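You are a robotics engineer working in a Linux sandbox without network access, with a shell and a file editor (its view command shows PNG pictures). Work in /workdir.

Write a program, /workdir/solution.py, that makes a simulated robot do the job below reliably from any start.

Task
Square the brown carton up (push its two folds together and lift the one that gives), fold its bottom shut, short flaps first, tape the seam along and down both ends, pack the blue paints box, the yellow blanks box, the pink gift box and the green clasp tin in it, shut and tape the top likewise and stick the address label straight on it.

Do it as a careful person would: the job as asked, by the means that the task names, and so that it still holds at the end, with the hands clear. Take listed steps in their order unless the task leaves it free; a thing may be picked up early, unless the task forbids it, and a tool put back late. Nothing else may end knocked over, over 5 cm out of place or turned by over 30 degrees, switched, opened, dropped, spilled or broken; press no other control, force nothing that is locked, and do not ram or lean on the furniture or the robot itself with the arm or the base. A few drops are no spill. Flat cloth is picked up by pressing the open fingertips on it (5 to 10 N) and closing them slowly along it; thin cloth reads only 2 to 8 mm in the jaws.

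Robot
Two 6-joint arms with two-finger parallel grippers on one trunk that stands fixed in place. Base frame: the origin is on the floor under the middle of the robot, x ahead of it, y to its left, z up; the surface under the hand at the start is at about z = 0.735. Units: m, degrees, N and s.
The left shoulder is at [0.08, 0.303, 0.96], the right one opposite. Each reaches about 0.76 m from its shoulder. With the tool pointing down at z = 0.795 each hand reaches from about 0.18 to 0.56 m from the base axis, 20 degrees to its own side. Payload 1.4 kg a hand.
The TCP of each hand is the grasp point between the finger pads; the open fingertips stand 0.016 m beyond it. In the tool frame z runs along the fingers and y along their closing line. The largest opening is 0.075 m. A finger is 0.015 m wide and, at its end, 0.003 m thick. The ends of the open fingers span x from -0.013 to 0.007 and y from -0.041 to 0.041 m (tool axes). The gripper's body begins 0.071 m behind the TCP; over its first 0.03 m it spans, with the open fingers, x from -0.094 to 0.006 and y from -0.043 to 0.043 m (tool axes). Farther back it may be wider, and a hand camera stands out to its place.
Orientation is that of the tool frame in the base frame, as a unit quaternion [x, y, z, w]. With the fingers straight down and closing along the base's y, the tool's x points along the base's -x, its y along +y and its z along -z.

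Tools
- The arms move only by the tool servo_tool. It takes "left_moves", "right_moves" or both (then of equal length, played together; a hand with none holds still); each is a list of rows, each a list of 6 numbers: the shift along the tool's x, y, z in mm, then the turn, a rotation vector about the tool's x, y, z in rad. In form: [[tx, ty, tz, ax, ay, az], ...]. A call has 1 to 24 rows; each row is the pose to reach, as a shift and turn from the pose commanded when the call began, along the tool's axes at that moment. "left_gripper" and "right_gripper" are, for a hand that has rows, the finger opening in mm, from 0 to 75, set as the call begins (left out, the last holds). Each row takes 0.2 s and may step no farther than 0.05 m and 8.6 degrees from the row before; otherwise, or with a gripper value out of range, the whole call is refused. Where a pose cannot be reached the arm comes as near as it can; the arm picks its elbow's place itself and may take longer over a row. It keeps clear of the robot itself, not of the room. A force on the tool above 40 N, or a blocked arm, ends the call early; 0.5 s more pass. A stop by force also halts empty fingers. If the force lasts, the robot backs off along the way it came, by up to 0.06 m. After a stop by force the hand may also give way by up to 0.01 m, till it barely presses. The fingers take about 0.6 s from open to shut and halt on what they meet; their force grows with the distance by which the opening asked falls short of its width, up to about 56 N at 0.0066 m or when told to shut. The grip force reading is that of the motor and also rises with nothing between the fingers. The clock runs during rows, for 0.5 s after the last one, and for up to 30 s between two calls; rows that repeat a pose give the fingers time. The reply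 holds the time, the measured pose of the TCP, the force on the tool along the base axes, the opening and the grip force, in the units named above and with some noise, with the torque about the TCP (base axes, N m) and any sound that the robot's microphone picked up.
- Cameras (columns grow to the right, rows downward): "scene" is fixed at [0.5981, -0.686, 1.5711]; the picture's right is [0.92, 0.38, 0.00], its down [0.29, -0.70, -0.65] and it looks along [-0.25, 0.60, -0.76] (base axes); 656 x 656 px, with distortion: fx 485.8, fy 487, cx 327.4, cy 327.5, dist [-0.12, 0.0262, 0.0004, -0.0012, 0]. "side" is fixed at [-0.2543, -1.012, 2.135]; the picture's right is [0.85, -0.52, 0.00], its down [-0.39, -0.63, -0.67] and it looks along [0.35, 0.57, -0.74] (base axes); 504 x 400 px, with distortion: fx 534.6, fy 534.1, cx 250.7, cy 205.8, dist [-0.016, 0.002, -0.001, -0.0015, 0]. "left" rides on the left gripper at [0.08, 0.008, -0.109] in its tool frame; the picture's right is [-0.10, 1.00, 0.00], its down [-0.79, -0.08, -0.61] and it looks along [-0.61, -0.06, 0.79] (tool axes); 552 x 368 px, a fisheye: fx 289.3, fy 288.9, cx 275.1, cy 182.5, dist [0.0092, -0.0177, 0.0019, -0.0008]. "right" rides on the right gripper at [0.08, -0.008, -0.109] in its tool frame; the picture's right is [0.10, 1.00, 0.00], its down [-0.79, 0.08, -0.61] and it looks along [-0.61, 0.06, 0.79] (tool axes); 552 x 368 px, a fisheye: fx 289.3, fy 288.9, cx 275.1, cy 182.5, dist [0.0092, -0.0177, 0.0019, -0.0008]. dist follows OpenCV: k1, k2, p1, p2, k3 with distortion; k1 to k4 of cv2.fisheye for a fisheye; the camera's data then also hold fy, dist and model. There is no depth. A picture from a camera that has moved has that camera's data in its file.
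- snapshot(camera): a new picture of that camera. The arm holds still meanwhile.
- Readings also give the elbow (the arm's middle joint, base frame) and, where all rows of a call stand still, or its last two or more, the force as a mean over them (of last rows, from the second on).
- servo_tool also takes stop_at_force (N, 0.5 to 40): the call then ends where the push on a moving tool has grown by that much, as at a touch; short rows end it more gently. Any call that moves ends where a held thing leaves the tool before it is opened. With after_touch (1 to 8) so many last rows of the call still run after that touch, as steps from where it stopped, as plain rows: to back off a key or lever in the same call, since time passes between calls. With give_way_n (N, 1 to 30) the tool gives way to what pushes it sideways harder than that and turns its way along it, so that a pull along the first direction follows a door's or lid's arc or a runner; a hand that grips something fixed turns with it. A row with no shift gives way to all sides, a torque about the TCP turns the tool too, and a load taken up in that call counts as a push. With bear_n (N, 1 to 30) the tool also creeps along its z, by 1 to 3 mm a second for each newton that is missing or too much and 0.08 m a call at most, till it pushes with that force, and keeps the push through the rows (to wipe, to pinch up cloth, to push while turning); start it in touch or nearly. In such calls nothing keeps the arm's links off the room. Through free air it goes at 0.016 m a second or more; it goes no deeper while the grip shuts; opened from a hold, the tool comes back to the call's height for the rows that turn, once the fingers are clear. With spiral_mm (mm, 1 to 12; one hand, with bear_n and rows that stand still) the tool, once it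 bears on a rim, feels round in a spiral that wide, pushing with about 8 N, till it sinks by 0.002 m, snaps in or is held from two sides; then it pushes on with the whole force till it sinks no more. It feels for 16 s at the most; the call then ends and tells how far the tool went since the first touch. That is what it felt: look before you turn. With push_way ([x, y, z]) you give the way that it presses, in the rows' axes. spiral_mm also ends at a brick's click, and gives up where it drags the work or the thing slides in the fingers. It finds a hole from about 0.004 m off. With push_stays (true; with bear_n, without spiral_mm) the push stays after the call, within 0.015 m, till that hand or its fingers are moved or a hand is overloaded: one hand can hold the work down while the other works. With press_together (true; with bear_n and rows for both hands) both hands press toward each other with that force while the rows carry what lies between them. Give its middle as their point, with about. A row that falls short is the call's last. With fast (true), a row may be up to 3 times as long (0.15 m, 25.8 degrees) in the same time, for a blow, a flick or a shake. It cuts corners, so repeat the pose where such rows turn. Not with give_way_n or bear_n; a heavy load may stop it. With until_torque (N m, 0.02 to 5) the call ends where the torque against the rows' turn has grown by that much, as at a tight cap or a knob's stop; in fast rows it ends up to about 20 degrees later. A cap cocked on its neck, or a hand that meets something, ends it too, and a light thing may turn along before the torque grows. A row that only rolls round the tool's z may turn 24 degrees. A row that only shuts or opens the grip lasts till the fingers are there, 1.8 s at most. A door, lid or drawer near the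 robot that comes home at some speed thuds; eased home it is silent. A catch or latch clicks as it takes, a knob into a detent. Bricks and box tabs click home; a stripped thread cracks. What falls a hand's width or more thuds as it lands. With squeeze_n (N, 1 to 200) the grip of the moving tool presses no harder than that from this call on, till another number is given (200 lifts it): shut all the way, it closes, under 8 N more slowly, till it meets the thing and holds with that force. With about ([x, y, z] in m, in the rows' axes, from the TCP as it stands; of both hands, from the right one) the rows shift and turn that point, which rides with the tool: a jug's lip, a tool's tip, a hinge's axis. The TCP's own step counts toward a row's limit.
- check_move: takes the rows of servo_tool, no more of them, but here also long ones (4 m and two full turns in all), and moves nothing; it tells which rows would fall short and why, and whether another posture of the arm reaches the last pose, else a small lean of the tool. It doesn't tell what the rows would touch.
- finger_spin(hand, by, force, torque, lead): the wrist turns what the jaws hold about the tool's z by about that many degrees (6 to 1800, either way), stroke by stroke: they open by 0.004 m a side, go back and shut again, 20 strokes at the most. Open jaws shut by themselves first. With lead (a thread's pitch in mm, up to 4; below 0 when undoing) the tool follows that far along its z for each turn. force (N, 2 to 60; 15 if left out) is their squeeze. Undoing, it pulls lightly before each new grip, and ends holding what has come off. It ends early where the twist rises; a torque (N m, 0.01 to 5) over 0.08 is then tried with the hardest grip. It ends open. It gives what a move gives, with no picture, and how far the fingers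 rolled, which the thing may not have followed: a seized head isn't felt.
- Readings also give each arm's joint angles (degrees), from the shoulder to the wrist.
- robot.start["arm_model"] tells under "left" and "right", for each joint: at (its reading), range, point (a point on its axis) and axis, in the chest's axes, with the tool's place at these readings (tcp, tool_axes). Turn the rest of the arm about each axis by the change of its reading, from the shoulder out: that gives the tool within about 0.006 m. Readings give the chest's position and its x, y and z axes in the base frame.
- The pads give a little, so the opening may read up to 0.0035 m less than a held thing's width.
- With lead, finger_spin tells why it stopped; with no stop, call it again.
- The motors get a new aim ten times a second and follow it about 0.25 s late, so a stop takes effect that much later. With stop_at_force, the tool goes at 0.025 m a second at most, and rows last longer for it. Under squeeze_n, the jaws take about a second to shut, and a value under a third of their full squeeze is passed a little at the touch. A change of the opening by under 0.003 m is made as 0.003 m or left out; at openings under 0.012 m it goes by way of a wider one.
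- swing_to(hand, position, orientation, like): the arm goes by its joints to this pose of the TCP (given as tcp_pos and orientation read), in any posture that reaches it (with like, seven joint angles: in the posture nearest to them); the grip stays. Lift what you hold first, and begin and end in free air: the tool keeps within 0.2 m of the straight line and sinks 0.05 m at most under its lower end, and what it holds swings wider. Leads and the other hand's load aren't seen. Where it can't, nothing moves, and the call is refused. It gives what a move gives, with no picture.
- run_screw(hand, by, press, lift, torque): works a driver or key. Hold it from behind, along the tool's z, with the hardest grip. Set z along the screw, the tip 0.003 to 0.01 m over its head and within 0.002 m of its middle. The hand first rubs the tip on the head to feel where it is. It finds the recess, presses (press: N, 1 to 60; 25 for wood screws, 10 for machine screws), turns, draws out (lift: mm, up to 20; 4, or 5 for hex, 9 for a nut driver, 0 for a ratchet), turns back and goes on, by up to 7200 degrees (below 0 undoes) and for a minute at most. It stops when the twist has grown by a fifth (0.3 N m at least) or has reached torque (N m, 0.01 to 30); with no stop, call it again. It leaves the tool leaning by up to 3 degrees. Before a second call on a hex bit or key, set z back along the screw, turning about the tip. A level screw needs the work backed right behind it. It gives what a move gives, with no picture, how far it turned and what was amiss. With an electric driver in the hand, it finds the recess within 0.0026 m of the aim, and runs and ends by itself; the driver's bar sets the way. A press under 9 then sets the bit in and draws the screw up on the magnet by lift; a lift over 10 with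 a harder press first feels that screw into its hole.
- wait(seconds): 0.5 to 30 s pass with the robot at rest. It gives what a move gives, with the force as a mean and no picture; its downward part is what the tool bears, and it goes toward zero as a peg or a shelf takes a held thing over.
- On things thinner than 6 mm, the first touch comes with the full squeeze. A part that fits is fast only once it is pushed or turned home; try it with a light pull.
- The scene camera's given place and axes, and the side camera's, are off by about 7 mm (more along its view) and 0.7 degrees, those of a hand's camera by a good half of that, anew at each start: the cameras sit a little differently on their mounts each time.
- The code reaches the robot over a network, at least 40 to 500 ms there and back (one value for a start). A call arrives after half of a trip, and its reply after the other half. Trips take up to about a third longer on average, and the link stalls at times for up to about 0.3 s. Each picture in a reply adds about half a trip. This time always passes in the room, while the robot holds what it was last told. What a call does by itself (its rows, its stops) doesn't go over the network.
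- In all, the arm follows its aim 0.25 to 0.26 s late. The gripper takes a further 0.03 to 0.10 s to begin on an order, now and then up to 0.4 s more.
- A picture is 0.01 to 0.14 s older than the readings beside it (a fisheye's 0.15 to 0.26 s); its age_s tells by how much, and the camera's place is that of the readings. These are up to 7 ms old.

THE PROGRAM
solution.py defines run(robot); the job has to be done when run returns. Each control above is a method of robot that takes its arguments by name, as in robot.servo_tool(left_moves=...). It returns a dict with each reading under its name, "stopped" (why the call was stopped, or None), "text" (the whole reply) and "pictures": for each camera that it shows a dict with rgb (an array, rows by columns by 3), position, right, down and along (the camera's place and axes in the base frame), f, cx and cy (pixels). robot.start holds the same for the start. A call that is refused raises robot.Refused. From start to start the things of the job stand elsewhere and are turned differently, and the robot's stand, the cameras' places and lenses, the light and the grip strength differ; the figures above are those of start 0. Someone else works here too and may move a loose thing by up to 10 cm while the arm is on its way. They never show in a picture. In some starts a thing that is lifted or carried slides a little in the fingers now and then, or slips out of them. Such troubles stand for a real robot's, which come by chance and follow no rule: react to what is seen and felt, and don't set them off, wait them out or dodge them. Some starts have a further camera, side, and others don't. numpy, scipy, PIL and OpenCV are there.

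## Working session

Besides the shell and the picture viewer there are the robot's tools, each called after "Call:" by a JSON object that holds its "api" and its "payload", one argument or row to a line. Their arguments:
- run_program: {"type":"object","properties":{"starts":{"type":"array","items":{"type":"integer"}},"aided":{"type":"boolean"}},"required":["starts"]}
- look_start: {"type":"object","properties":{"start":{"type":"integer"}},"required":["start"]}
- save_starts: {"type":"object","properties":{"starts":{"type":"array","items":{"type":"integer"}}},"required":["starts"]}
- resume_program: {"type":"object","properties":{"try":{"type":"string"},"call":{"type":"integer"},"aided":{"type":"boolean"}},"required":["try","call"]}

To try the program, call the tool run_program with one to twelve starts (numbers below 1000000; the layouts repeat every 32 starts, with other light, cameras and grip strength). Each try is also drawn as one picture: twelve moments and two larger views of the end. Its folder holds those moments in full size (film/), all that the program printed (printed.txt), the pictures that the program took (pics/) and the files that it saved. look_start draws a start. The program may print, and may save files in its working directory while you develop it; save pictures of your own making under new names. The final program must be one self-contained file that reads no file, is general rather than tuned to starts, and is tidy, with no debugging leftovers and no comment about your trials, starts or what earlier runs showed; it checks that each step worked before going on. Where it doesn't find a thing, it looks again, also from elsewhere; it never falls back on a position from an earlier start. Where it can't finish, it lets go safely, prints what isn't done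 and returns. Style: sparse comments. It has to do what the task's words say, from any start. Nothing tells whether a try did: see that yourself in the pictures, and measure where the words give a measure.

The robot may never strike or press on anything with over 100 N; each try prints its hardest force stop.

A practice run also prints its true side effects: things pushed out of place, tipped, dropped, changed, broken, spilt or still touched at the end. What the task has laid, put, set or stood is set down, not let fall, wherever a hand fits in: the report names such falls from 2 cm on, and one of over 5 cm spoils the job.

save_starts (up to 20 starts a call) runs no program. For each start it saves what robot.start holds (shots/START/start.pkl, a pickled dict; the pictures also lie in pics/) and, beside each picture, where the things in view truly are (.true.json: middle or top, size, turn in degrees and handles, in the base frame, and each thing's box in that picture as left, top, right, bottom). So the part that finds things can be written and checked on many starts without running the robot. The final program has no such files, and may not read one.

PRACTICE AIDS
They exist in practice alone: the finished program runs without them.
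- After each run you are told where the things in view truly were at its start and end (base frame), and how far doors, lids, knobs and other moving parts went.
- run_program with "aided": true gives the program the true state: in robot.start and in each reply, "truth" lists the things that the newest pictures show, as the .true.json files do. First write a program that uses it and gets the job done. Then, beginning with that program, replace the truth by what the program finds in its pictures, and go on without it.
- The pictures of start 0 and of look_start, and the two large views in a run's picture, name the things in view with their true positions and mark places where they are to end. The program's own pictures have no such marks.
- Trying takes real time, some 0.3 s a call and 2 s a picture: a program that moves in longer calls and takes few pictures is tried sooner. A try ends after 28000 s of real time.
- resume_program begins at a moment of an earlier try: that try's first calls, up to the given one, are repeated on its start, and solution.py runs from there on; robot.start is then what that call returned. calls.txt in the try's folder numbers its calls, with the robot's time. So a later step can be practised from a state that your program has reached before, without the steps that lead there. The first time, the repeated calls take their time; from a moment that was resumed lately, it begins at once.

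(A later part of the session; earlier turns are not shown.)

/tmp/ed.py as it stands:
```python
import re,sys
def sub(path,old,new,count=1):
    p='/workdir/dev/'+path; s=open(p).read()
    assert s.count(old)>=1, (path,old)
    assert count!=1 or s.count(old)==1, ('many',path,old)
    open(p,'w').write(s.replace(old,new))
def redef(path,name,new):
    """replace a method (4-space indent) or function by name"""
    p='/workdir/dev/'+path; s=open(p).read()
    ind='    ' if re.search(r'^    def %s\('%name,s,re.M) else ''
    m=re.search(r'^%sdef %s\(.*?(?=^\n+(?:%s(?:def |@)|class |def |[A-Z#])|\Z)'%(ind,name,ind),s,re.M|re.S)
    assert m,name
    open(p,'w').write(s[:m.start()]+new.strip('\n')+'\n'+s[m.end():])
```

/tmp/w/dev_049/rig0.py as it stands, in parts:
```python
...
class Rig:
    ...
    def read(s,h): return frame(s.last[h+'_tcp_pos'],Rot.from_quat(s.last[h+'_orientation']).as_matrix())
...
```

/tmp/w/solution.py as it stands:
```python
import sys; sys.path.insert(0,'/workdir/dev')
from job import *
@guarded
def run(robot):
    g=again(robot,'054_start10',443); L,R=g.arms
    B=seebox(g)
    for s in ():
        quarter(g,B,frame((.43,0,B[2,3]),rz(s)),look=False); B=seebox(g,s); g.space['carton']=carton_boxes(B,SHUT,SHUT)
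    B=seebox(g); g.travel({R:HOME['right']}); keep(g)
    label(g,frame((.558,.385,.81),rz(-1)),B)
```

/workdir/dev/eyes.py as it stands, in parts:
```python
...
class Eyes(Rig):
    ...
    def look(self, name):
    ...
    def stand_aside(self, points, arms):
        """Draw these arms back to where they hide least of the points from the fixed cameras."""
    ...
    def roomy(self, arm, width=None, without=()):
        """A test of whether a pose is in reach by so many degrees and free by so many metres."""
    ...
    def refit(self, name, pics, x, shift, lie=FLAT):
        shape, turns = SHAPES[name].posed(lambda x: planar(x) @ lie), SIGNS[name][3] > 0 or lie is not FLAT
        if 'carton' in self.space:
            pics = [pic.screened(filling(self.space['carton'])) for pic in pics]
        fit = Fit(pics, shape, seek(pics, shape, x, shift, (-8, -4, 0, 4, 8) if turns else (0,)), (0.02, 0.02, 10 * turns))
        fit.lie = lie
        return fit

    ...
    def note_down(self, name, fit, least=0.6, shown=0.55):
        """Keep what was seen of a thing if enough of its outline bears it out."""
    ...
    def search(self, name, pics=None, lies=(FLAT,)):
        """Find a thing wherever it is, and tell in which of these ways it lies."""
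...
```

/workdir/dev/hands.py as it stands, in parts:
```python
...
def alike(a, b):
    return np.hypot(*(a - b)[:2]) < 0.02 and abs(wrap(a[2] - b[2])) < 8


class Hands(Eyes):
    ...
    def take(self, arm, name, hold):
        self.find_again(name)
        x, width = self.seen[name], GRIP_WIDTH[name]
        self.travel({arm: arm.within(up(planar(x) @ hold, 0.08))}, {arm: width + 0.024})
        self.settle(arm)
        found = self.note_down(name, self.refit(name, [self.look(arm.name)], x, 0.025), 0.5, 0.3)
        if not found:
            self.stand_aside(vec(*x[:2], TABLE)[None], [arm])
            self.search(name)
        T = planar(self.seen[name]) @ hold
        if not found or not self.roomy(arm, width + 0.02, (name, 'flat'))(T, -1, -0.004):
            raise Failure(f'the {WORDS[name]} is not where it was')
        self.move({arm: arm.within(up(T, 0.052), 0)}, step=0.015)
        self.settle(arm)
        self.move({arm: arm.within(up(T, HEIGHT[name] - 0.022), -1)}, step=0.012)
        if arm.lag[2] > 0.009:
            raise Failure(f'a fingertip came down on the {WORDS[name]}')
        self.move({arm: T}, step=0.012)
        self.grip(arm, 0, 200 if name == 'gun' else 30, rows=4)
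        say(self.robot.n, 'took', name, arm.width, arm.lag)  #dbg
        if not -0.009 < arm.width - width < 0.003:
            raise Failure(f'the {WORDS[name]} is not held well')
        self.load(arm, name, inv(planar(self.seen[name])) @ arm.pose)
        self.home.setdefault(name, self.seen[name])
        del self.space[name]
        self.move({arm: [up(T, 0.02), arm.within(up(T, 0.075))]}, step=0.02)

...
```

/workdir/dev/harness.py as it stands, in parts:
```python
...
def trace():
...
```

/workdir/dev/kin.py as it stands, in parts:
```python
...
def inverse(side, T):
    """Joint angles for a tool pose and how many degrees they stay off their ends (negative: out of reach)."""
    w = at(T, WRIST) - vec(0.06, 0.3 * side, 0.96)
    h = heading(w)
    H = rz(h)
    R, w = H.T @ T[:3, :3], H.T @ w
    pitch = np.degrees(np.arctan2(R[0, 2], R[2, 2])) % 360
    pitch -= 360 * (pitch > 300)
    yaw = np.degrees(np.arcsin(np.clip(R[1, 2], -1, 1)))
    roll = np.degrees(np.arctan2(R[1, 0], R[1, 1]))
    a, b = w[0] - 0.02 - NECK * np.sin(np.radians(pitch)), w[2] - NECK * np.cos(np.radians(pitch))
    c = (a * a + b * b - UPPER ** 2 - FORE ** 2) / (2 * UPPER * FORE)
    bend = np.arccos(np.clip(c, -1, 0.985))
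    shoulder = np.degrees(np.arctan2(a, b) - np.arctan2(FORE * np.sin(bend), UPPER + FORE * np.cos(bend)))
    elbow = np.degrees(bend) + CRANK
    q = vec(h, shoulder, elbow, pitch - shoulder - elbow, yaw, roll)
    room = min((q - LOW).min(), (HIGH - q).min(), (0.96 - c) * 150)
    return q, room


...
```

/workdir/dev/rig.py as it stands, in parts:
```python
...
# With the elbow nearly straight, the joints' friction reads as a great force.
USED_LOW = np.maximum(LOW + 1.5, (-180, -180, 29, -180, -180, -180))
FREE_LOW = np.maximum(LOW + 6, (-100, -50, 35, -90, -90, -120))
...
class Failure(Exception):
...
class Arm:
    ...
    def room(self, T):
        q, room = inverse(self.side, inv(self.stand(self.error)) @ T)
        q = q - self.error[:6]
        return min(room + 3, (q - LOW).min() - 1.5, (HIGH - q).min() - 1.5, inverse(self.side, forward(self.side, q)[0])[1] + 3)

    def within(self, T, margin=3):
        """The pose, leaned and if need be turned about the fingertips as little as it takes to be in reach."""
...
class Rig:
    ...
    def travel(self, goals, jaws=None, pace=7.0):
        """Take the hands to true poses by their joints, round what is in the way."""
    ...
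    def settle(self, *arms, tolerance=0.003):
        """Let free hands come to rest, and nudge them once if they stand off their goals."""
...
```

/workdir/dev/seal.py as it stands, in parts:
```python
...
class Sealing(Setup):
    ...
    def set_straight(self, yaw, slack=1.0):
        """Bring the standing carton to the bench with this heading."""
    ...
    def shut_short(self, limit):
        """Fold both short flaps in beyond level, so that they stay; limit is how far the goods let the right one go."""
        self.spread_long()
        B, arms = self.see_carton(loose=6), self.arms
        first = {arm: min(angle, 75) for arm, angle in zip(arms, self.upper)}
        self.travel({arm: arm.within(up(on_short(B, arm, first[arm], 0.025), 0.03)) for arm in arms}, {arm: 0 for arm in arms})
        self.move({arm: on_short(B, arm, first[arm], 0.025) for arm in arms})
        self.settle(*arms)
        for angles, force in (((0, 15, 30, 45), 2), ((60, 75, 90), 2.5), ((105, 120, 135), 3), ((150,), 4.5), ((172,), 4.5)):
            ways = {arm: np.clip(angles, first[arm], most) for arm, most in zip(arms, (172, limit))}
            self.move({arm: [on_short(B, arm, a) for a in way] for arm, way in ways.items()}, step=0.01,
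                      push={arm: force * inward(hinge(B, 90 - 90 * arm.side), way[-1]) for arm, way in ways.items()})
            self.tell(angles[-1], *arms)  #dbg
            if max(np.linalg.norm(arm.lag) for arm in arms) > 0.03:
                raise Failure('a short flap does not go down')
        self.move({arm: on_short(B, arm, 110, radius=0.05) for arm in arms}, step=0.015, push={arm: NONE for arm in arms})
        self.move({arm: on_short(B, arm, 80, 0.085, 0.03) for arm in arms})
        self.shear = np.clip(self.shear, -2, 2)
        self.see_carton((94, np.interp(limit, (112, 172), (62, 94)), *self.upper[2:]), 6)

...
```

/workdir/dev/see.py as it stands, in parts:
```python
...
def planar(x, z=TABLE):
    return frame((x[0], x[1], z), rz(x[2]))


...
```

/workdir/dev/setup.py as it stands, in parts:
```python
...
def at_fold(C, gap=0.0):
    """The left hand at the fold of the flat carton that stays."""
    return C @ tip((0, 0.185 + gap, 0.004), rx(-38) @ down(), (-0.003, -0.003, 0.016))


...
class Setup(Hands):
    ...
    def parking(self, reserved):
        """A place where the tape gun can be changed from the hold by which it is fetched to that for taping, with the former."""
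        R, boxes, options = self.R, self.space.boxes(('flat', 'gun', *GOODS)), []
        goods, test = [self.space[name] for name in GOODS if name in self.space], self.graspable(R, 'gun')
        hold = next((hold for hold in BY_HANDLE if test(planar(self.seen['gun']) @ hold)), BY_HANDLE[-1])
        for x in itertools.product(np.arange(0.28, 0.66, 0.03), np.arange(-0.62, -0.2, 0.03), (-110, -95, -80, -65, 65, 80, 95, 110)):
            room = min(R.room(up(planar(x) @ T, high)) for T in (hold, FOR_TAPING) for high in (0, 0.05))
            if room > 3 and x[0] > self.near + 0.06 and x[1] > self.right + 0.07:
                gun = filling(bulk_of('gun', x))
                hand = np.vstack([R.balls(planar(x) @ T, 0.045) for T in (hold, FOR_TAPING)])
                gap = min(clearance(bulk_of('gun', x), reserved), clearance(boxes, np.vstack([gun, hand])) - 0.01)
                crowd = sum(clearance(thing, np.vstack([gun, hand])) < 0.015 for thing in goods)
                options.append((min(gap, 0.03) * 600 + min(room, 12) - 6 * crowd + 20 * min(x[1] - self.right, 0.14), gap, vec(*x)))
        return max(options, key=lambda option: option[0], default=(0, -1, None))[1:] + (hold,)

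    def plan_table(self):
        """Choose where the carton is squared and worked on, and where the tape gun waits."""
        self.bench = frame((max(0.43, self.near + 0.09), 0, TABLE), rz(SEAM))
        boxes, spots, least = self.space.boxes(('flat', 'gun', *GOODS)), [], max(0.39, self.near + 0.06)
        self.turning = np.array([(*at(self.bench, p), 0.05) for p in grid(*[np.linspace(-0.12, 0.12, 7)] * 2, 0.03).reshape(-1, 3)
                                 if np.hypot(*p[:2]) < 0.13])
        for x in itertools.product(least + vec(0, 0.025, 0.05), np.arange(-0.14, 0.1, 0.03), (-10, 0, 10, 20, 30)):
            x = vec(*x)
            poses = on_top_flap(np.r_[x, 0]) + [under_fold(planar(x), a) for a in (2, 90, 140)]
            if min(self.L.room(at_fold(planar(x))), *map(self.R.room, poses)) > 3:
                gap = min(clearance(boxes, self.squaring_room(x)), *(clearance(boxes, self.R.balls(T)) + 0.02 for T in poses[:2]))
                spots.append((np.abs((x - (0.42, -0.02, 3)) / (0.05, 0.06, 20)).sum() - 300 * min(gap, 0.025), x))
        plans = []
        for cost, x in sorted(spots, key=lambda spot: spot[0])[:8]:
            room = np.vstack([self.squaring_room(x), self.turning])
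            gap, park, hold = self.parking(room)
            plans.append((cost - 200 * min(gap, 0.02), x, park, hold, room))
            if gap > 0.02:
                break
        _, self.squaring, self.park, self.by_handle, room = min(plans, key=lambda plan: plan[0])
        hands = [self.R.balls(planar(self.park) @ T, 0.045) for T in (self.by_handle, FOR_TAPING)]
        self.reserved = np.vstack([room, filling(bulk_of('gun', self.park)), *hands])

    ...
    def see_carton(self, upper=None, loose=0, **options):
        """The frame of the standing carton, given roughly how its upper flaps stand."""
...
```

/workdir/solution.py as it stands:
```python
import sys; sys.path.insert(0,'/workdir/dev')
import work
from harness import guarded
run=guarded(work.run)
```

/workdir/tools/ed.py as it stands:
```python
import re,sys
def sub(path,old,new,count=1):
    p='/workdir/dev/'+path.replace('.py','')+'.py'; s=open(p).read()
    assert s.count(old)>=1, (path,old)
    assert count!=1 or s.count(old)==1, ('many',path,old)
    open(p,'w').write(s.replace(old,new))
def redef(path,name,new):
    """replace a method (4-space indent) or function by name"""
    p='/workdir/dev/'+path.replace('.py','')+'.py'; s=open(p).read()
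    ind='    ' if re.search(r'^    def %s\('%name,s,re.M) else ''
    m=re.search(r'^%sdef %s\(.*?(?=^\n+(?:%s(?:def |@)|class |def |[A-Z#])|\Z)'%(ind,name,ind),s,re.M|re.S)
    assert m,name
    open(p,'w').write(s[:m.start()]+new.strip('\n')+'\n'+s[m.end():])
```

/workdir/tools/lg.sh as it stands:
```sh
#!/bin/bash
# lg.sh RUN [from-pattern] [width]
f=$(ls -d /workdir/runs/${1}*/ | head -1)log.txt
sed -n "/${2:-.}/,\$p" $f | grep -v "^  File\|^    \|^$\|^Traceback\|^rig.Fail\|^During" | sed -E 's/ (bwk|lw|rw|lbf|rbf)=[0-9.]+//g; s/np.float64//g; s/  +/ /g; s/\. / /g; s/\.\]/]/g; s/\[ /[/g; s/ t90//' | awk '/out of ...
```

```bash
cd /workdir && python3 - <<'E'
exec(open('tools/ed.py').read())
sub('hands','''        self.travel({arm: arm.within(up(planar(x) @ hold, 0.08))}, {arm: width + 0.024})
        self.settle(arm)
        found = self.note_down(name, self.refit(name, [self.look(arm.name)], x, 0.025), 0.5, 0.3)
        if not found:
            self.stand_aside(vec(*x[:2], TABLE)[None], [arm])
            self.search(name)
        T = planar(self.seen[name]) @ hold
        if not found or not self.roomy(arm, width + 0.02, (name, 'flat'))(T, -1, -0.004):
            raise Failure(f'the {WORDS[name]} is not where it was')
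''','''        above = {arm: arm.within(up(planar(x) @ hold, 0.08))}
        self.travel(above, {arm: width + 0.024})
        self.settle(arm)
        found = self.note_down(name, self.refit(name, [self.look(arm.name)], x, 0.025), 0.5, 0.3)
        if not found:
            self.stand_aside(vec(*x[:2], TABLE)[None], [arm])
            self.search(name)
        T = planar(self.seen[name]) @ hold
        if not (found or alike(self.seen[name], x)) or not self.roomy(arm, width + 0.02, (name, 'flat'))(T, -1, -0.004):
            raise Failure(f'the {WORDS[name]} is not where it was')
        if not found:
            self.travel(above)
''')
E
tools/lg.sh 101_start238 "##### making room" 150 62 | cut -c1-150; grep -n "STOP" -B8 -A8 runs/101_start246/log.txt | grep -v "File\|^[0-9]*-    " | cut -c1-170 | head -30
```

```text
##### making room 75
plan [0.44 -0.02 20 ] [0.43 -0.5 -95 ]
81 saw pink [0.377 0.261 29.165] 1.00/106 err [-2.5 1.6 -0.8]
86 took pink 0.0 [-0.002 0.001 -0.001]
!! restage ('pink',) the pink gift box is not held well
 not pink (array([0.409, 0.236, 25.737]), (0.28), 27, (0.94))
95 saw pink [0.437 0.246 25.997] 0.96/45 err [-2.8 -1.5 -0 ]
!! restage ('pink',) the pink gift box is not where it was
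101 saw pink [0.436 0.249 25.604] 0.99/105 err [-3.8 1.2 -0.4]
107 took pink 0.0485 [-0.002 -0.001 -0.002]
119 saw pink [0.532 0.34 4.722] 0.99/101 err [3.2 1.8 -0.3]
123 saw gun [0.543 -0.329 -11.903] 0.92/128 err [-7.7 -5.4 -0.9]
129 took gun 0.0218 [-0 -0.001 -0.001]
141 saw gun [0.43 -0.503 -96.015] 0.76/109 err [-9.3 -5.7 -1 ]
== checkpoint 141 making room
##### squaring the carton 141
144 saw flat [0.433 -0 -10.042] 1.00/238 err [-3.9 -1.4 -0.3]
155 saw flat [0.438 -0.01 19.522] 0.94/230 err [-4 -0.7 -0.4]
157 carton [0.438 -0.007] [19 -88 0 0 0 0] 1.00/144/1.0 0.99/68/0.7 | C[0.416, 0.061, 0.737] y-70 t0
159 saw flat [0.438 -0.01 19.523] 0.95/232 err [-4 -0.7 -0.4]
 [163] servo_tool stopped in row 8 (left hand): the force on the tool passed its limit at 40 N (the readings are from after the stop); the commanded p
STOP stopped in row 8 (left hand): the force on the tool passed its limit at 40 N (the readings are from after the stop); the commanded pose is now th
!! square_up () the force on the tool passed its limit at 40 N (the readings are from after the stop)
ine 263, in send
172 carton [0.435 -0.001] [19 -88 0 0 0 0] 1.00/144/1.0 1.00/68/0.7 | C[0.413, 0.067, 0.737] y-70 t0
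174 saw flat [0.435 -0.005 19.373] 0.97/237 err [-3.9 -1 -0.5]
178 touch l lag [-2 4 1] P [3 -9 -6] r lag [-3 6 -2] P [-1 3 1] 
179 (14, (0.006), (0.006)) l lag [-1 1 2] P [6 -16 -5] r lag [1 10 4] P [-5 10 3] 
180 (18, (0.011), (0.024)) l lag [1 -2 2] P [6 -17 -3] r lag [-1 12 10] P [-6 14 -0] 
181 25 l lag [4 -2 2] P [4 -12 -2] r lag [-7 9 9] P [-3 11 -4] 
182 45 l lag [4 -2 1] P [3 -10 -1] r lag [-16 28 21] P [-1 6 -7] 
183 65 l lag [5 -3 1] P [2 -7 -1] r lag [-17 23 9] P [-0 2 -4] 
184 85 l lag [4 -2 1] P [1 -5 -1] r lag [-15 19 1] P [-0 1 -3] 
185 100 l lag [4 -2 1] P [1 -4 -1] r lag [-13 9 -4] P [-0 3 -3] 
186 110 l lag [4 -2 1] P [0 -2 -1] r lag [-16 1 -15] P [-0 2 -1] 
187 112 l lag [4 -0 -1] P [-1 1 1] r lag [-16 2 -17] P [-0 0 -2] 
188 125 l lag [1 -1 0] P [-1 1 0] r lag [-13 -1 -15] P [0 1 -2] 
190 136 l lag [2 -1 1] P [-1 1 0] r lag [-3 2 3] P [0 3 -8] 
191 120 l lag [2 -1 1] P [-1 1 0] r lag [-2 3 -4] P [-0 0 -2] 
192 95 l lag [2 -1 1] P [-1 1 0] r lag [-1 -0 1] P [0 0 -0] 
197 carton [0.428 -0.015] [16 2 0 0 0 0] 0.99/153/1.0 0.93/67/0.6 | C[0.411, 0.057, 0.737] y-74 t0
202 pinch r lag [6 0 10] P [-0 1 -2] 
== checkpoint 207 squaring the carton
##### shutting and taping the bottom 207
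209 carton [0.428 0.003] [112 2 0 0 0 0] 0.93/172/0.9 0.95/58/0.5 | C[0.503, 0.032, 0.861] y112 bbfk=-4.6
214 ('spread', 2) l lag [-1 -5 3] P [2 2 -0] r lag [3 3 3] P [-2 -1 -0] 
215 ('spread', 3.5) l lag [-0 -3 3] P [3 2 -1] r lag [0 3 2] P [-3 -2 -0] 
219 carton [0.416 0.016] [99 1 0 0 -4 -9] 0.67/76/0.6 0.86/44/0.4 | C[0.507, 0.03, 0.861] y93 bbfk=-5.8
223 45 l lag [-3 11 -1] P [1 -4 -3] r lag [2 -9 -1] P [-0 4 -3] 
224 90 l lag [-3 3 2] P [1 -1 -4] r lag [3 -2 -1] P [-0 0 -2] 
225 135 l lag [-2 2 -1] P [-0 2 -2] r lag [3 0 3] P [0 -1 -4] 
226 150 l lag [-2 6 -2] P [-1 3 -1] r lag [1 -7 -1] P [0 -2 -2] 
 [227] servo_tool None ['the right forearm leant on something, up to 7 N']
227 172 l lag [-3 3 3] P [-1 4 -1] r lag [-3 -6 3] P [1 -3 -2] 
 [228] servo_tool None ['the right forearm leant on something, up to 4 N']
231 carton [0.426 0.017] [94 -1 92 94 -5 -6] 0.79/98/0.7 0.94/50/0.4 | C[0.506, 0.025, 0.861] y94 bbfk=-5.4
== checkpoint 231 short
 flaps -5,0:0.88/217 -5,40:0.76/191 66,0:0.77/170 66,41:0.60/129
237 carton [0.427 0.017] [94 -1 92 93 -5 -1] 0.91/139/1.0 0.88/84/0.8 | C[0.506, 0.025, 0.861] y94 bbfk=-5.4
239 carton [0.427 0.017] [94 -1 92 93 -5 -1] 0.92/140/1.0 0.86/83/0.8 | C[0.506, 0.025, 0.861] y94 bbfk=-5.4
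244 clasp l lag [2 1 -0] P [-0 -5 1] r lag [3 2 3] P [-1 4 1] 
245 turned l lag [-2 -6 -0] P [3 -4 -0] r lag [5 1 3] P [-3 4 0] 
326-== checkpoint 783 round
327-  flaps 26,29:0.81/169 28,82:0.88/178 84,29:0.91/181 84,82:0.96/186
328-788 carton [ 0.426 -0.   ] [114.   2.  90.  90.  82.  81.] 0.99/101/1.0 0.98/89/1.0 | C[0.365, -0.028, 0.788] y114 t90 btfk=89.9 bwk=88.3 ftf=89.6 rtf=89.7 rw=91.7
329-790 carton [0.426 0.   ] [114.   2.  90.  90.  90.  90.] 0.89/91/1.0 0.89/81/1.0 | C[0.365, -0.028, 0.788] y114 t90 btfk=89.9 bwk=88.3 ftf=89.6 rtf=89.7 rw=91.7
330-794 hold l lag [-8.  4.  5.] P [  2.  -2. -21.] 
331-796 carton [ 0.426 -0.001] [114.   2.  90.  90.  90.  90.] 0.98/84/0.8 0.96/75/0.8 | C[0.365, -0.028, 0.787] y114 t90 btfk=89.9 bwk=88.3 ftf=89.6 ltf=92.9 lw=91.7 rtf
332-800 saw gun [ 0.555 -0.417 65.011] 0.85/108 err [-10.5 -10.1   0. ]
333-  [803] servo_tool stopped in row 2 (right hand): the force on the tool passed its limit at 40 N (the readings are from after the stop); the commanded pose is now the
334:STOP stopped in row 2 (right hand): the force on the tool passed its limit at 40 N (the readings are from after the stop); the commanded pose is now the measured one
335-!! tape_end (-0.02,) the force on the tool passed its limit at 40 N (the readings are from after the stop)
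336-ine 263, in send
341-rig.Failure: the force on the tool passed its limit at 40 N (the readings are from after the stop)
342-
```

```bash
cd /workdir && grep -E "^(79[7-9]|80[0-9]|81[0-9]) " runs/101_start246/trace.txt | grep " r " | cut -c1-210 | head; grep -E "^(16[0-2]) " runs/101_start238/trace.txt | cut -c1-210; grep "plan\|saw gun\|took gun" runs/101_start246/log.txt | cut -c1-120 | head -24
```

```text
797 797 tape_end/take/travel r 17 ok q [-28.  68.  34.  79.   0.  87.] dq [ 0.2  2.2 -3.6  0.8 -0.4 -1.3] push [0. 0. 0.] P [ 0.8  0.  -4.7] F [-6.9  4.3 -0.7] lag 10 w 0.0462
798 798 tape_end/take/settle r 1 ok q [-28.  68.  34.  79.   0.  87.] dq [ 0.3  2.9 -5.  -1.6 -0.4  0. ] push [0. 0. 0.] P [-0.7  0.6 -5.5] F [-9.1  3.4 -1.1] lag 24 w 0.0462
799 799 tape_end/take/settle r 2 ok q [-28.  68.  34.  79.   0.  87.] dq [ 0.1 -0.1 -2.4  1.8 -0.4  0.2] push [0. 0. 0.] P [ 0.6  0.3 -4.7] F [ 8.3 -3.5  1.3] lag 11 w 0.0462
801 801 tape_end/take/move r 2 ok q [-29.  72.  33.  77.   0.  86.] dq [ 0.2  4.2 -6.7  0.6 -0.4  0.5] push [0. 0. 0.] P [ 0.8  0.4 -8.6] F [-7.   4.4 -1.8] lag 12 w 0.0462
802 802 tape_end/take/settle r 1 ok q [-29.  72.  33.  77.   0.  86.] dq [ 0.2  4.3 -3.6 -3.  -0.4  0.5] push [0. 0. 0.] P [-2.2  1.  -0.6] F [-21.   12.   -2.4] lag 17 w 0.0462
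806 806 attempt/withdraw/move r 3 ok q [-29.  79.  31.  75.  -0.  87.] dq [-0.  -0.5  0.7 -0.9  0.  -0.1] push [0. 0. 0.] P [-0.5  0.1  1.3] F [ 7.4 -4.4  0.3] lag 2 w 0.0583
807 807 attempt/withdraw/move r 5 ok q [-29.  70.  32.  80.  -0.  87.] dq [ 0.1 -2.4  2.2 -2.1  0.1  0.1] push [0. 0. 0.] P [-1.6  0.2  2.4] F [ 0.9  0.3 -1.6] lag 14 w 0.0583
810 810 see_flaps/stand_aside/travel r 17 ok q [-60. -12. 101.  78.   0.   0.] dq [-0.2 -0.1 -0.6  0.2  0.6  1. ] push [0. 0. 0.] P [-0.1 -0.5 -1.8] F [ 1.4 -0.6  2. ] lag 4 w 0.0583
160 160 square_up/raise_fold/travel r 23 ok q [  1.  79.  32.  85.  36. -23.] dq [-0.  -0.9  1.  -8.7 -0.2  0.5] push [0. 0. 0.] P [-5.8 -1.7  3.6] F [-9.6  1.9  0.3] lag 37 w 0.0079
160 160 square_up/raise_fold/travel l 23 ok q [  0.  30. 128.   8. -36. -24.] dq [-0.1  0.1 -0.1  1.2  0.5  0.2] push [0. 0. 0.] P [ 0.7 -0.4  0. ] F [0.8 0.2 1.9] lag 4 w 0.0
161 161 square_up/raise_fold/move l 4 ok q [  0.  37. 128.   1. -36. -24.] dq [ 0.1 -0.1 -0.1  0.9  0.1 -0.1] push [0. 0. 0.] P [ 0.6 -0.9 -1. ] F [-0.1  0.3  2.4] lag 5 w 0.0
161 161 square_up/raise_fold/move r 4 ok q [  1.  82.  33.  80.  36. -23.] dq [ 0.1 -1.   1.9 -3.9  0.3  0.2] push [0. 0. 0.] P [-1.7 -1.2  3. ] F [-15.8  -3.    8.1] lag 22 w 0.0077
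162 162 push_folds/bear/move l 2 ok q [  0.  37. 128.   1. -36. -24.] dq [ 0.2 -0.   0.1 -0.1 -0.1 -0. ] push [-0. -0. -2.] P [ 0.1 -0.8 -2.7] F [0.2 0.6 4.4] lag 11 w 0.0
162 162 push_folds/bear/move r 2 ok q [  1.  82.  33.  80.  36. -23.] dq [-0.3 -0.4 -0.  -5.3  0.5  1.3] push [-0. -0. -2.] P [-3.5 -0.3 -1.7] F [-31.9  -6.7  17.8] lag 35 w 0.0072
75 saw gun [ 0.521 -0.293  1.459] 0.87/220 err [-11.3  -1.5  -0.5]
plan [  0.44  -0.05 -10.  ] [ 0.55 -0.41 65.  ]
101 saw gun [ 0.519 -0.296  1.678] 0.96/133 err [-13.3  -4.2  -0.3]
107 took gun 0.0219 [ 0.001  0.001 -0.001]
118 saw gun [ 0.572 -0.402 64.947] 0.56/88 err [12.8  4.  -0.1]
122 saw gun [ 0.554 -0.409 63.451] 0.63/93 err [-5.4 -2.4 -1.5]
127 took gun 0.0219 [ 0.004 -0.003 -0.001]
270 saw gun [ 0.553 -0.418 64.593] 0.67/87 err [-10.6  -8.7  -0.4]
276 took gun 0.0219 [-0.002  0.003 -0.001]
308 saw gun [ 0.552 -0.414 64.935] 0.86/109 err [ -7.  -12.   -0.1]
381 saw gun [ 0.546 -0.41  65.174] 0.83/106 err [-12.9  -8.8   0.2]
387 took gun 0.0219 [ 0.     0.    -0.002]
415 saw gun [ 0.562 -0.424 66.397] 0.63/81 err [  1.7 -17.4   1.4]
665 saw gun [ 0.547 -0.414 65.774] 0.71/75 err [-12.9  -7.8   0.8]
671 took gun 0.0219 [ 0.003  0.001 -0.001]
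703 saw gun [ 0.564 -0.427 66.657] 0.73/95 err [  0.4 -18.5   0.7]
708 saw gun [ 0.557 -0.41  66.011] 0.72/101 err [-6.9 -1.6  0. ]
714 took gun 0.0219 [ 0.004  0.001 -0.001]
800 saw gun [ 0.555 -0.417 65.011] 0.85/108 err [-10.5 -10.1   0. ]
826 saw gun [ 0.555 -0.415 65.102] 0.91/115 err [-10.3  -8.6   0.1]
832 took gun 0.0219 [-0.001  0.     0.   ]
859 saw gun [ 0.555 -0.421 68.401] 0.74/96 err [ -6.9 -10.2   0.4]
884 saw gun [ 0.562 -0.415 67.951] 0.61/91 err [-0.3 -3.4 -0. ]
890 took gun 0.0219 [ 0.003 -0.001 -0.   ]
```

```bash
cd /workdir && python3 - <<'E'
import re,glob,numpy as np
rows=[]
for f in sorted(glob.glob('runs/0[7-9]*/trace.txt')+glob.glob('runs/1*/trace.txt')):
    for l in open(f):
        m=re.search(r'^\d+ \d+ (\S+) (\w) \d+ ok q \[([^\]]*)\] dq \[([^\]]*)\] push \[([^\]]*)\].*F \[([^\]]*)\]',l)
        if m:
            q,dq,p,F=(np.array(m[k].split(),float) for k in (3,4,5,6))
            if np.abs(p).max()<0.1: rows.append((q[2],q[2]+dq[2],np.linalg.norm(F),np.abs(dq[1:4]).max()))
A=np.array(rows)
for a,b in ((20,30),(30,33),(33,36),(36,39),(39,42),(42,46),(46,52),(52,60),(60,80),(80,170)):
    B=A[(A[:,0]>=a)&(A[:,0]<b)]; print(a,b,len(B),'F',np.percentile(B[:,2],(50,90,100)).round(),'dq',np.percentile(B[:,3],(50,90,100)).round(1))
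E
```

```text
20 30 19 F [6. 8. 9.] dq [ 3.5 21.9 23.5]
30 33 33 F [ 7. 11. 11.] dq [2.  4.5 8.7]
33 36 73 F [ 8. 10. 24.] dq [1.3 4.1 6.7]
36 39 94 F [ 8. 11. 14.] dq [1.4 4.2 6.7]
39 42 140 F [ 8. 10. 13.] dq [ 1.   2.2 36.2]
42 46 209 F [ 7. 10. 12.] dq [0.9 1.8 3.4]
46 52 634 F [ 6.  9. 12.] dq [0.9 1.7 3.9]
52 60 1324 F [ 6.  9. 12.] dq [0.8 1.6 4.4]
60 80 1961 F [ 5.  7. 10.] dq [0.7 1.5 5.1]
80 170 8729 F [ 3.  5. 24.] dq [0.6 1.5 9.4]
```

```bash
cd /workdir && python3 - <<'E'
exec(open('tools/ed.py').read())
sub('kin','(0.96 - c) * 150','(0.925 - c) * 150')
sub('rig','(-180, -180, 29, -180, -180, -180)','(-180, -180, 34, -180, -180, -180)')
sub('setup','+ min(room, 12) - 6 * crowd','+ 1.5 * min(room, 12) - 6 * crowd')
sub('setup','''            if min(self.L.room(at_fold(planar(x))), *map(self.R.room, poses)) > 3:
''','''            room = min(self.L.room(at_fold(planar(x))), *map(self.R.room, poses))
            if room > 0:
''')
sub('setup','''.sum() - 300 * min(gap, 0.025), x))''','''.sum() - 300 * min(gap, 0.025) - min(room, 15) / 8, x))''')
sub('seal','''        B, arms = self.see_carton(loose=6), self.arms
        first =''','''        self.see_carton(loose=6)
        B, arms = self.set_straight(SEAM, 1.6), self.arms
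        first =''')
E
export OMP_NUM_THREADS=1 OPENBLAS_NUM_THREADS=1; (NOISE=0 python3 tools/dry.py work Job "$(cat /tmp/all.txt)" > /tmp/n1.txt 2>&1 &) ; NOISE=5 timeout 575 python3 tools/dry.py work Job "$(cat /tmp/all.txt)" > /tmp/n2.txt 2>&1; cat /tmp/n1.txt /tmp/n2.txt | sed -E 's/shut_short:.:arm=-[0-9]+ //g; s/peel_label:l:fixed=-[0-9] //; s/ [0-9]+s\/[0-9]+s//; s/FAIL moved\S* //; s/  +/ /g' | grep "FAIL\|EXC\|=-" | cut -c1-330; wc -l /tmp/n?.txt
```

```text
5 stand_up:r:trunk=-20 
6 lower_to:r:fixed=-9 
19 stand_up:r:trunk=-17 lower_to:r:fixed=-14 
5 moved pink to [ 0.34 0.24 188.61]=0 stand_up:r:trunk=-13 
6 moved green to [ 0.66 -0.44 103.94]=0 lower_to:r:fixed=-9 
19 moved pink to [ 0.31 0.18 113.63]=0 stand_up:r:trunk=-18 lower_to:r:fixed=-14 
30 moved pink to [ 0.57 0.4 -8.74]=0 take:l:fixed=-6 
  32 /tmp/n1.txt
  32 /tmp/n2.txt
  64 total
```

```bash
cd /workdir && python3 tools/build.py dbg
```

```text
(no output)
```

Call:
{"api": "run_program", "payload": {
  "starts": [249,251,252,254],
  "aided": true
}}

```text
start 249: the program ran to its end; ended at 833 s after 530 calls; force stops 0; side effects: none; picture: runs/102_start249/film.png
truly, at the start (base frame, m): blue paints box middle [0.272, 0.525, 0.754], turned -126.0 degrees; brown carton inside top [0.485, 0.128, 0.813], turned -155.0 degrees; yellow blanks box middle [0.268, 0.36, 0.752], turned -15.0 degrees; pink gift box middle [0.391, 0.501, 0.749], turned 113.0 degrees; green clasp tin middle [0.348, -0.435, 0.752], turned -115.0 degrees; address label middle [0.508, 0.384, 0.81], turned -90.0 degrees; red tape gun middle [0.396, -0.252, 0.764], turned 2.0 degrees; brown carton back bottom flap middle [0.33, 0.106, 0.746], turned to 0.0 degrees (shut 90.0, open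 0.0); brown carton right bottom flap middle [0.3, 0.087, 0.739], turned to -0.0 degrees (shut 90.0, open 0.0); label feeder middle [0.534, 0.384, 0.772], turned -90.0 degrees; brown carton front bottom flap middle [0.467, 0.168, 0.737], turned to 0.0 degrees (shut 90.0, open 0.0); brown carton left bottom flap middle [0.5, 0.179, 0.743], turned to 0.0 degrees (shut 90.0, open 0.0); brown carton right top flap middle [0.371, -0.067, 0.739], turned to -0.0 degrees (shut 90.0, open 0.0); brown carton back wall middle [0.367, 0.025, 0.746], turned to 178.0 degrees (shut 90.0, open 0.0); brown carton back top flap middle [0.404, -0.056, 0.746], turned to 0.0 degrees (shut 90.0, open 0.0); brown carton right wall middle [0.335, 0.01, 0.739], turned to 2.0 degrees (shut 90.0, open 0.0)
truly, at the end (base frame, m): brown carton middle [0.512, 0.021, 0.787], turned -68.0 degrees; blue paints box middle [0.272, 0.525, 0.754], turned -126.0 degrees; yellow blanks box middle [0.268, 0.36, 0.752], turned -15.0 degrees; pink gift box middle [0.391, 0.501, 0.749], turned 113.0 degrees; green clasp tin middle [0.348, -0.435, 0.752], turned -115.0 degrees; address label middle [0.508, 0.384, 0.81], turned -90.0 degrees; red tape gun middle [0.395, -0.251, 0.764], turned 3.0 degrees; brown carton back top flap middle [0.37, -0.035, 0.876], turned to 1.3 degrees (shut 90.0, open 0.0); brown carton right top flap middle [0.484, -0.11, 0.872], turned to 0.0 degrees (shut 90.0, open 0.0); brown carton right wall middle [0.483, -0.11, 0.787], turned to 91.2 degrees (shut 90.0, open 0.0); brown carton back wall middle [0.369, -0.035, 0.787], turned to 88.8 degrees (shut 90.0, open 0.0); brown carton left top flap middle [0.398, 0.096, 0.872], turned to 0.8 degrees (shut 90.0, open 0.0);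 label feeder middle [0.534, 0.384, 0.772], turned -90.0 degrees; brown carton right bottom flap middle [0.47, -0.075, 0.741], turned to 89.9 degrees (shut 90.0, open 0.0); brown carton left wall middle [0.398, 0.096, 0.787], turned to 91.2 degrees (shut 90.0, open 0.0); brown carton front top flap middle [0.513, 0.021, 0.876], turned to -0.2 degrees (shut 90.0, open 0.0)
truly, parts that move: brown carton back bottom flap turns from 90 (shut) to 0 (open) degrees: 0 at the start, -14.7 to 90.5 on the way, 90.2 at the end; brown carton right bottom flap turns from 90 (shut) to 0 (open) degrees: -0 at the start, -0 to 172 on the way, 89.9 at the end; brown carton front bottom flap turns from 90 (shut) to 0 (open) degrees: 0 at the start, -8.3 to 90.4 on the way, 90.2 at the end; brown carton left bottom flap turns from 90 (shut) to 0 (open) degrees: 0 at the start, 0 to 172 on the way, 89.9 at the end; brown carton right top flap turns from 90 (shut) to 0 (open) degrees: -0 at the start, -0.1 to -0 on the way, 0 at the end; brown carton back wall turns from 90 (shut) to 0 (open) degrees: 178 at the start, 45 to 178 on the way, 88.8 at the end; brown carton back top flap turns from 90 (shut) to 0 (open) degrees: 0 at the start, 0 to 12.8 on the way, 1.3 at the end; brown carton right wall turns from 90 (shut) to 0 (open) degrees: 2 at the start, 2 to 135 on the way, 91.2 at the end
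Stopped because a fingertip came down on the blue paints box. Not done: packing; shutting and taping the top; putting the tape gun back; labelling.

start 251: the program ran to its end; ended at 494 s after 247 calls; force stops 0; side effects: none; picture: runs/102_start251/film.png
truly, at the start (base frame, m): brown carton middle [0.37, 0.062, 0.737], turned 6.0 degrees; blue paints box middle [0.414, 0.364, 0.754], turned 145.0 degrees; brown carton inside top [0.375, 0.018, 0.813], turned 6.0 degrees; yellow blanks box middle [0.597, 0.316, 0.752], turned 127.0 degrees; pink gift box middle [0.306, 0.433, 0.749], turned 164.0 degrees; green clasp tin middle [0.355, -0.374, 0.752], turned 32.0 degrees; address label middle [0.552, 0.443, 0.81], turned -85.0 degrees; red tape gun middle [0.44, -0.252, 0.764], turned 1.0 degrees; brown carton front top flap middle [0.361, 0.15, 0.737], turned to 0.0 degrees (shut 90.0, open 0.0); brown carton left top flap middle [0.326, 0.143, 0.743], turned to 0.0 degrees (shut 90.0, open 0.0); label feeder middle [0.578, 0.445, 0.772], turned -85.0 degrees; brown carton back top flap middle [0.51, 0.166, 0.746], turned to 0.0 degrees (shut 90.0, open 0.0); brown carton left wall middle [0.335, 0.058, 0.743], turned to 2.0 degrees (shut 90.0, open 0.0); brown carton back wall middle [0.519, 0.078, 0.746], turned to 178.0 degrees (shut 90.0, open 0.0); brown carton left bottom flap middle [0.345, -0.026, 0.743], turned to 0.0 degrees (shut 90.0, open 0.0); brown carton front bottom flap middle [0.38, -0.026, 0.737], turned to 0.0 degrees (shut 90.0, open 0.0)
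truly, at the end (base frame, m): brown carton middle [0.37, 0.062, 0.737], turned 6.0 degrees; blue paints box middle [0.414, 0.364, 0.754], turned 145.0 degrees; brown carton inside top [0.375, 0.018, 0.813], turned 6.0 degrees; yellow blanks box middle [0.597, 0.316, 0.752], turned 127.0 degrees; pink gift box middle [0.306, 0.433, 0.749], turned 164.0 degrees; green clasp tin middle [0.355, -0.374, 0.752], turned 32.0 degrees; address label middle [0.552, 0.443, 0.81], turned -85.0 degrees; brown carton left top flap middle [0.326, 0.143, 0.743], turned to 0.0 degrees (shut 90.0, open 0.0); brown carton front top flap middle [0.361, 0.15, 0.737], turned to 0.0 degrees (shut 90.0, open 0.0); brown carton left wall middle [0.335, 0.058, 0.743], turned to 2.0 degrees (shut 90.0, open 0.0); brown carton back top flap middle [0.51, 0.166, 0.746], turned to 0.0 degrees (shut 90.0, open 0.0); label feeder middle [0.578, 0.445, 0.772], turned -85.0 degrees; brown carton back wall middle [0.519, 0.078, 0.746], turned to 178.0 degrees (shut 90.0, open 0.0); brown carton left bottom flap middle [0.345, -0.026, 0.743], turned to 0.0 degrees (shut 90.0, open 0.0)
truly, parts that move: brown carton front top flap turns from 90 (shut) to 0 (open) degrees: 0 at the start, 0 to 0 on the way, 0 at the end; brown carton left top flap turns from 90 (shut) to 0 (open) degrees: 0 at the start, 0 to 0 on the way, 0 at the end; brown carton back top flap turns from 90 (shut) to 0 (open) degrees: 0 at the start, 0 to 0 on the way, 0 at the end; brown carton left wall turns from 90 (shut) to 0 (open) degrees: 2 at the start, 2 to 2 on the way, 2 at the end; brown carton back wall turns from 90 (shut) to 0 (open) degrees: 178 at the start, 178 to 178 on the way, 178 at the end; brown carton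 left bottom flap turns from 90 (shut) to 0 (open) degrees: 0 at the start, 0 to 0 on the way, 0 at the end; brown carton front bottom flap turns from 90 (shut) to 0 (open) degrees: 0 at the start, 0 to 0 on the way, 0 at the end; brown carton back bottom flap turns from 90 (shut) to 0 (open) degrees: 0 at the start, 0 to 0 on the way, 0 at the end
Stopped because the carton was moved. Not done: finding the things; making room; squaring the carton; shutting and taping the bottom; turning the carton upright; packing; shutting and taping the top; putting the tape gun back; labelling.

start 252: the program ran to its end; ended at 1347 s after 864 calls; force stops 0; side effects: none; picture: runs/102_start252/film.png
truly, at the start (base frame, m): brown carton middle [0.374, 0.016, 0.737], turned -90.0 degrees; blue paints box middle [0.326, 0.43, 0.754], turned -22.0 degrees; brown carton inside top [0.329, 0.016, 0.813], turned -90.0 degrees; yellow blanks box middle [0.27, 0.294, 0.752], turned 138.0 degrees; pink gift box middle [0.398, 0.299, 0.749], turned 50.0 degrees; green clasp tin middle [0.412, -0.435, 0.752], turned -178.0 degrees; address label middle [0.563, 0.319, 0.81], turned -57.0 degrees; brown carton left bottom flap middle [0.289, 0.051, 0.743], turned to 0.0 degrees (shut 90.0, open 0.0); brown carton left wall middle [0.374, 0.051, 0.743], turned to 2.0 degrees (shut 90.0, open 0.0); brown carton left top flap middle [0.459, 0.05, 0.743], turned to 0.0 degrees (shut 90.0, open 0.0); brown carton front bottom flap middle [0.285, 0.016, 0.737], turned to 0.0 degrees (shut 90.0, open 0.0); red tape gun middle [0.517, -0.239, 0.764], turned 5.0 degrees; brown carton front top flap middle [0.463, 0.015, 0.737], turned to 0.0 degrees (shut 90.0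, open 0.0); brown carton right wall middle [0.373, -0.17, 0.739], turned to 2.0 degrees (shut 90.0, open 0.0); label feeder middle [0.585, 0.333, 0.772], turned -57.0 degrees; brown carton right bottom flap middle [0.288, -0.169, 0.739], turned to -0.0 degrees (shut 90.0, open 0.0)
truly, at the end (base frame, m): brown carton middle [0.351, -0.027, 0.787], turned 113.0 degrees; address label middle [0.444, 0.01, 0.84], turned -158.0 degrees; brown carton right top flap middle [0.392, 0.069, 0.834], turned to 89.9 degrees (shut 90.0, open 0.0); brown carton right wall middle [0.378, 0.104, 0.787], turned to 91.4 degrees (shut 90.0, open 0.0); brown carton left top flap middle [0.452, -0.066, 0.833], turned to 92.1 degrees (shut 90.0, open 0.0); brown carton front top flap middle [0.386, -0.012, 0.838], turned to 90.2 degrees (shut 90.0, open 0.0); brown carton left wall middle [0.466, -0.101, 0.787], turned to 91.4 degrees (shut 90.0, open 0.0); red tape gun middle [0.517, -0.236, 0.764], turned 5.0 degrees; brown carton back top flap middle [0.458, 0.015, 0.838], turned to 90.3 degrees (shut 90.0, open 0.0); label feeder middle [0.585, 0.333, 0.772], turned -57.0 degrees; brown carton back wall middle [0.493, 0.03, 0.787], turned to 88.6 degrees (shut 90.0, open 0.0)
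truly, parts that move: brown carton left bottom flap turns from 90 (shut) to 0 (open) degrees: 0 at the start, 0 to 172 on the way, 89.7 at the end; brown carton left wall turns from 90 (shut) to 0 (open) degrees: 2 at the start, 2 to 135 on the way, 91.4 at the end; brown carton left top flap turns from 90 (shut) to 0 (open) degrees: 0 at the start, 0 to 172 on the way, 92.1 at the end; brown carton front bottom flap turns from 90 (shut) to 0 (open) degrees: 0 at the start, -7.5 to 90.4 on the way, 90 at the end; brown carton front top flap turns from 90 (shut) to 0 (open) degrees: 0 at the start, -14.8 to 90.3 on the way, 90.2 at the end; brown carton right wall turns from 90 (shut) to 0 (open) degrees: 2 at the start, 2 to 135 on the way, 91.4 at the end; brown carton right bottom flap turns from 90 (shut) to 0 (open) degrees: -0 at the start, -0 to 172 on the way, 89.7 at the end; brown carton back wall turns from 90 (shut) to 0 (open) degrees: 178 at the start, 45 to 178 on the way, 88.6 at the end
The carton is packed, sealed and labelled.

start 254: the program ran to its end; ended at 1542 s after 861 calls; force stops 0; side effects: none; picture: runs/102_start254/film.png
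truly, at the start (base frame, m): blue paints box middle [0.433, 0.54, 0.754], turned 33.0 degrees; brown carton inside top [0.478, 0.124, 0.813], turned -90.0 degrees; yellow blanks box middle [0.371, 0.41, 0.752], turned -96.0 degrees; pink gift box middle [0.556, 0.347, 0.749], turned -17.0 degrees; green clasp tin middle [0.381, -0.377, 0.752], turned -172.0 degrees; address label middle [0.658, 0.384, 0.81], turned -90.0 degrees; brown carton back bottom flap middle [0.434, -0.026, 0.746], turned to 0.0 degrees (shut 90.0, open 0.0); brown carton right bottom flap middle [0.438, -0.061, 0.739], turned to -0.0 degrees (shut 90.0, open 0.0); brown carton front bottom flap middle [0.434, 0.124, 0.737], turned to 0.0 degrees (shut 90.0, open 0.0); brown carton left bottom flap middle [0.438, 0.159, 0.743], turned to 0.0 degrees (shut 90.0, open 0.0); brown carton back wall middle [0.523, -0.026, 0.746], turned to 178.0 degrees (shut 90.0, open 0.0); brown carton right wall middle [0.523, -0.061, 0.739], turned to 2.0 degrees (shut 90.0, open 0.0); brown carton left wall middle [0.523, 0.159, 0.743], turned to 2.0 degrees (shut 90.0, open 0.0); brown carton back top flap middle [0.612, -0.026, 0.746], turned to 0.0 degrees (shut 90.0, open 0.0); brown carton right top flap middle [0.608, -0.061, 0.739], turned to -0.0 degrees (shut 90.0, open 0.0); brown carton left top flap middle [0.608, 0.159, 0.743], turned to 0.0 degrees (shut 90.0, open 0.0)
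truly, at the end (base frame, m): brown carton middle [0.355, -0.023, 0.787], turned 113.0 degrees; address label middle [0.45, 0.014, 0.84], turned -158.0 degrees; brown carton right top flap middle [0.396, 0.072, 0.834], turned to 90.0 degrees (shut 90.0, open 0.0); brown carton right wall middle [0.383, 0.108, 0.787], turned to 92.2 degrees (shut 90.0, open 0.0); brown carton front top flap middle [0.39, -0.008, 0.838], turned to 90.1 degrees (shut 90.0, open 0.0); brown carton back top flap middle [0.463, 0.017, 0.838], turned to 90.3 degrees (shut 90.0, open 0.0); brown carton back wall middle [0.498, 0.032, 0.787], turned to 87.8 degrees (shut 90.0, open 0.0)
truly, parts that move: brown carton back bottom flap turns from 90 (shut) to 0 (open) degrees: 0 at the start, -15.3 to 90.5 on the way, 90 at the end; brown carton right bottom flap turns from 90 (shut) to 0 (open) degrees: -0 at the start, -0 to 172 on the way, 89.7 at the end; brown carton front bottom flap turns from 90 (shut) to 0 (open) degrees: 0 at the start, -8.3 to 90.4 on the way, 90 at the end; brown carton left bottom flap turns from 90 (shut) to 0 (open) degrees: 0 at the start, 0 to 172 on the way, 89.7 at the end; brown carton back wall turns from 90 (shut) to 0 (open) degrees: 178 at the start, 45 to 178 on the way, 87.8 at the end; brown carton right wall turns from 90 (shut) to 0 (open) degrees: 2 at the start, 2 to 135 on the way, 92.2 at the end; brown carton left wall turns from 90 (shut) to 0 (open) degrees: 2 at the start, 2 to 135 on the way, 92.2 at the end; brown carton back top flap turns from 90 (shut) to 0 (open) degrees: 0 at the start, -15.3 to 90.4 on the way, 90.3 at the end
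The carton is packed, sealed and labelled.
```

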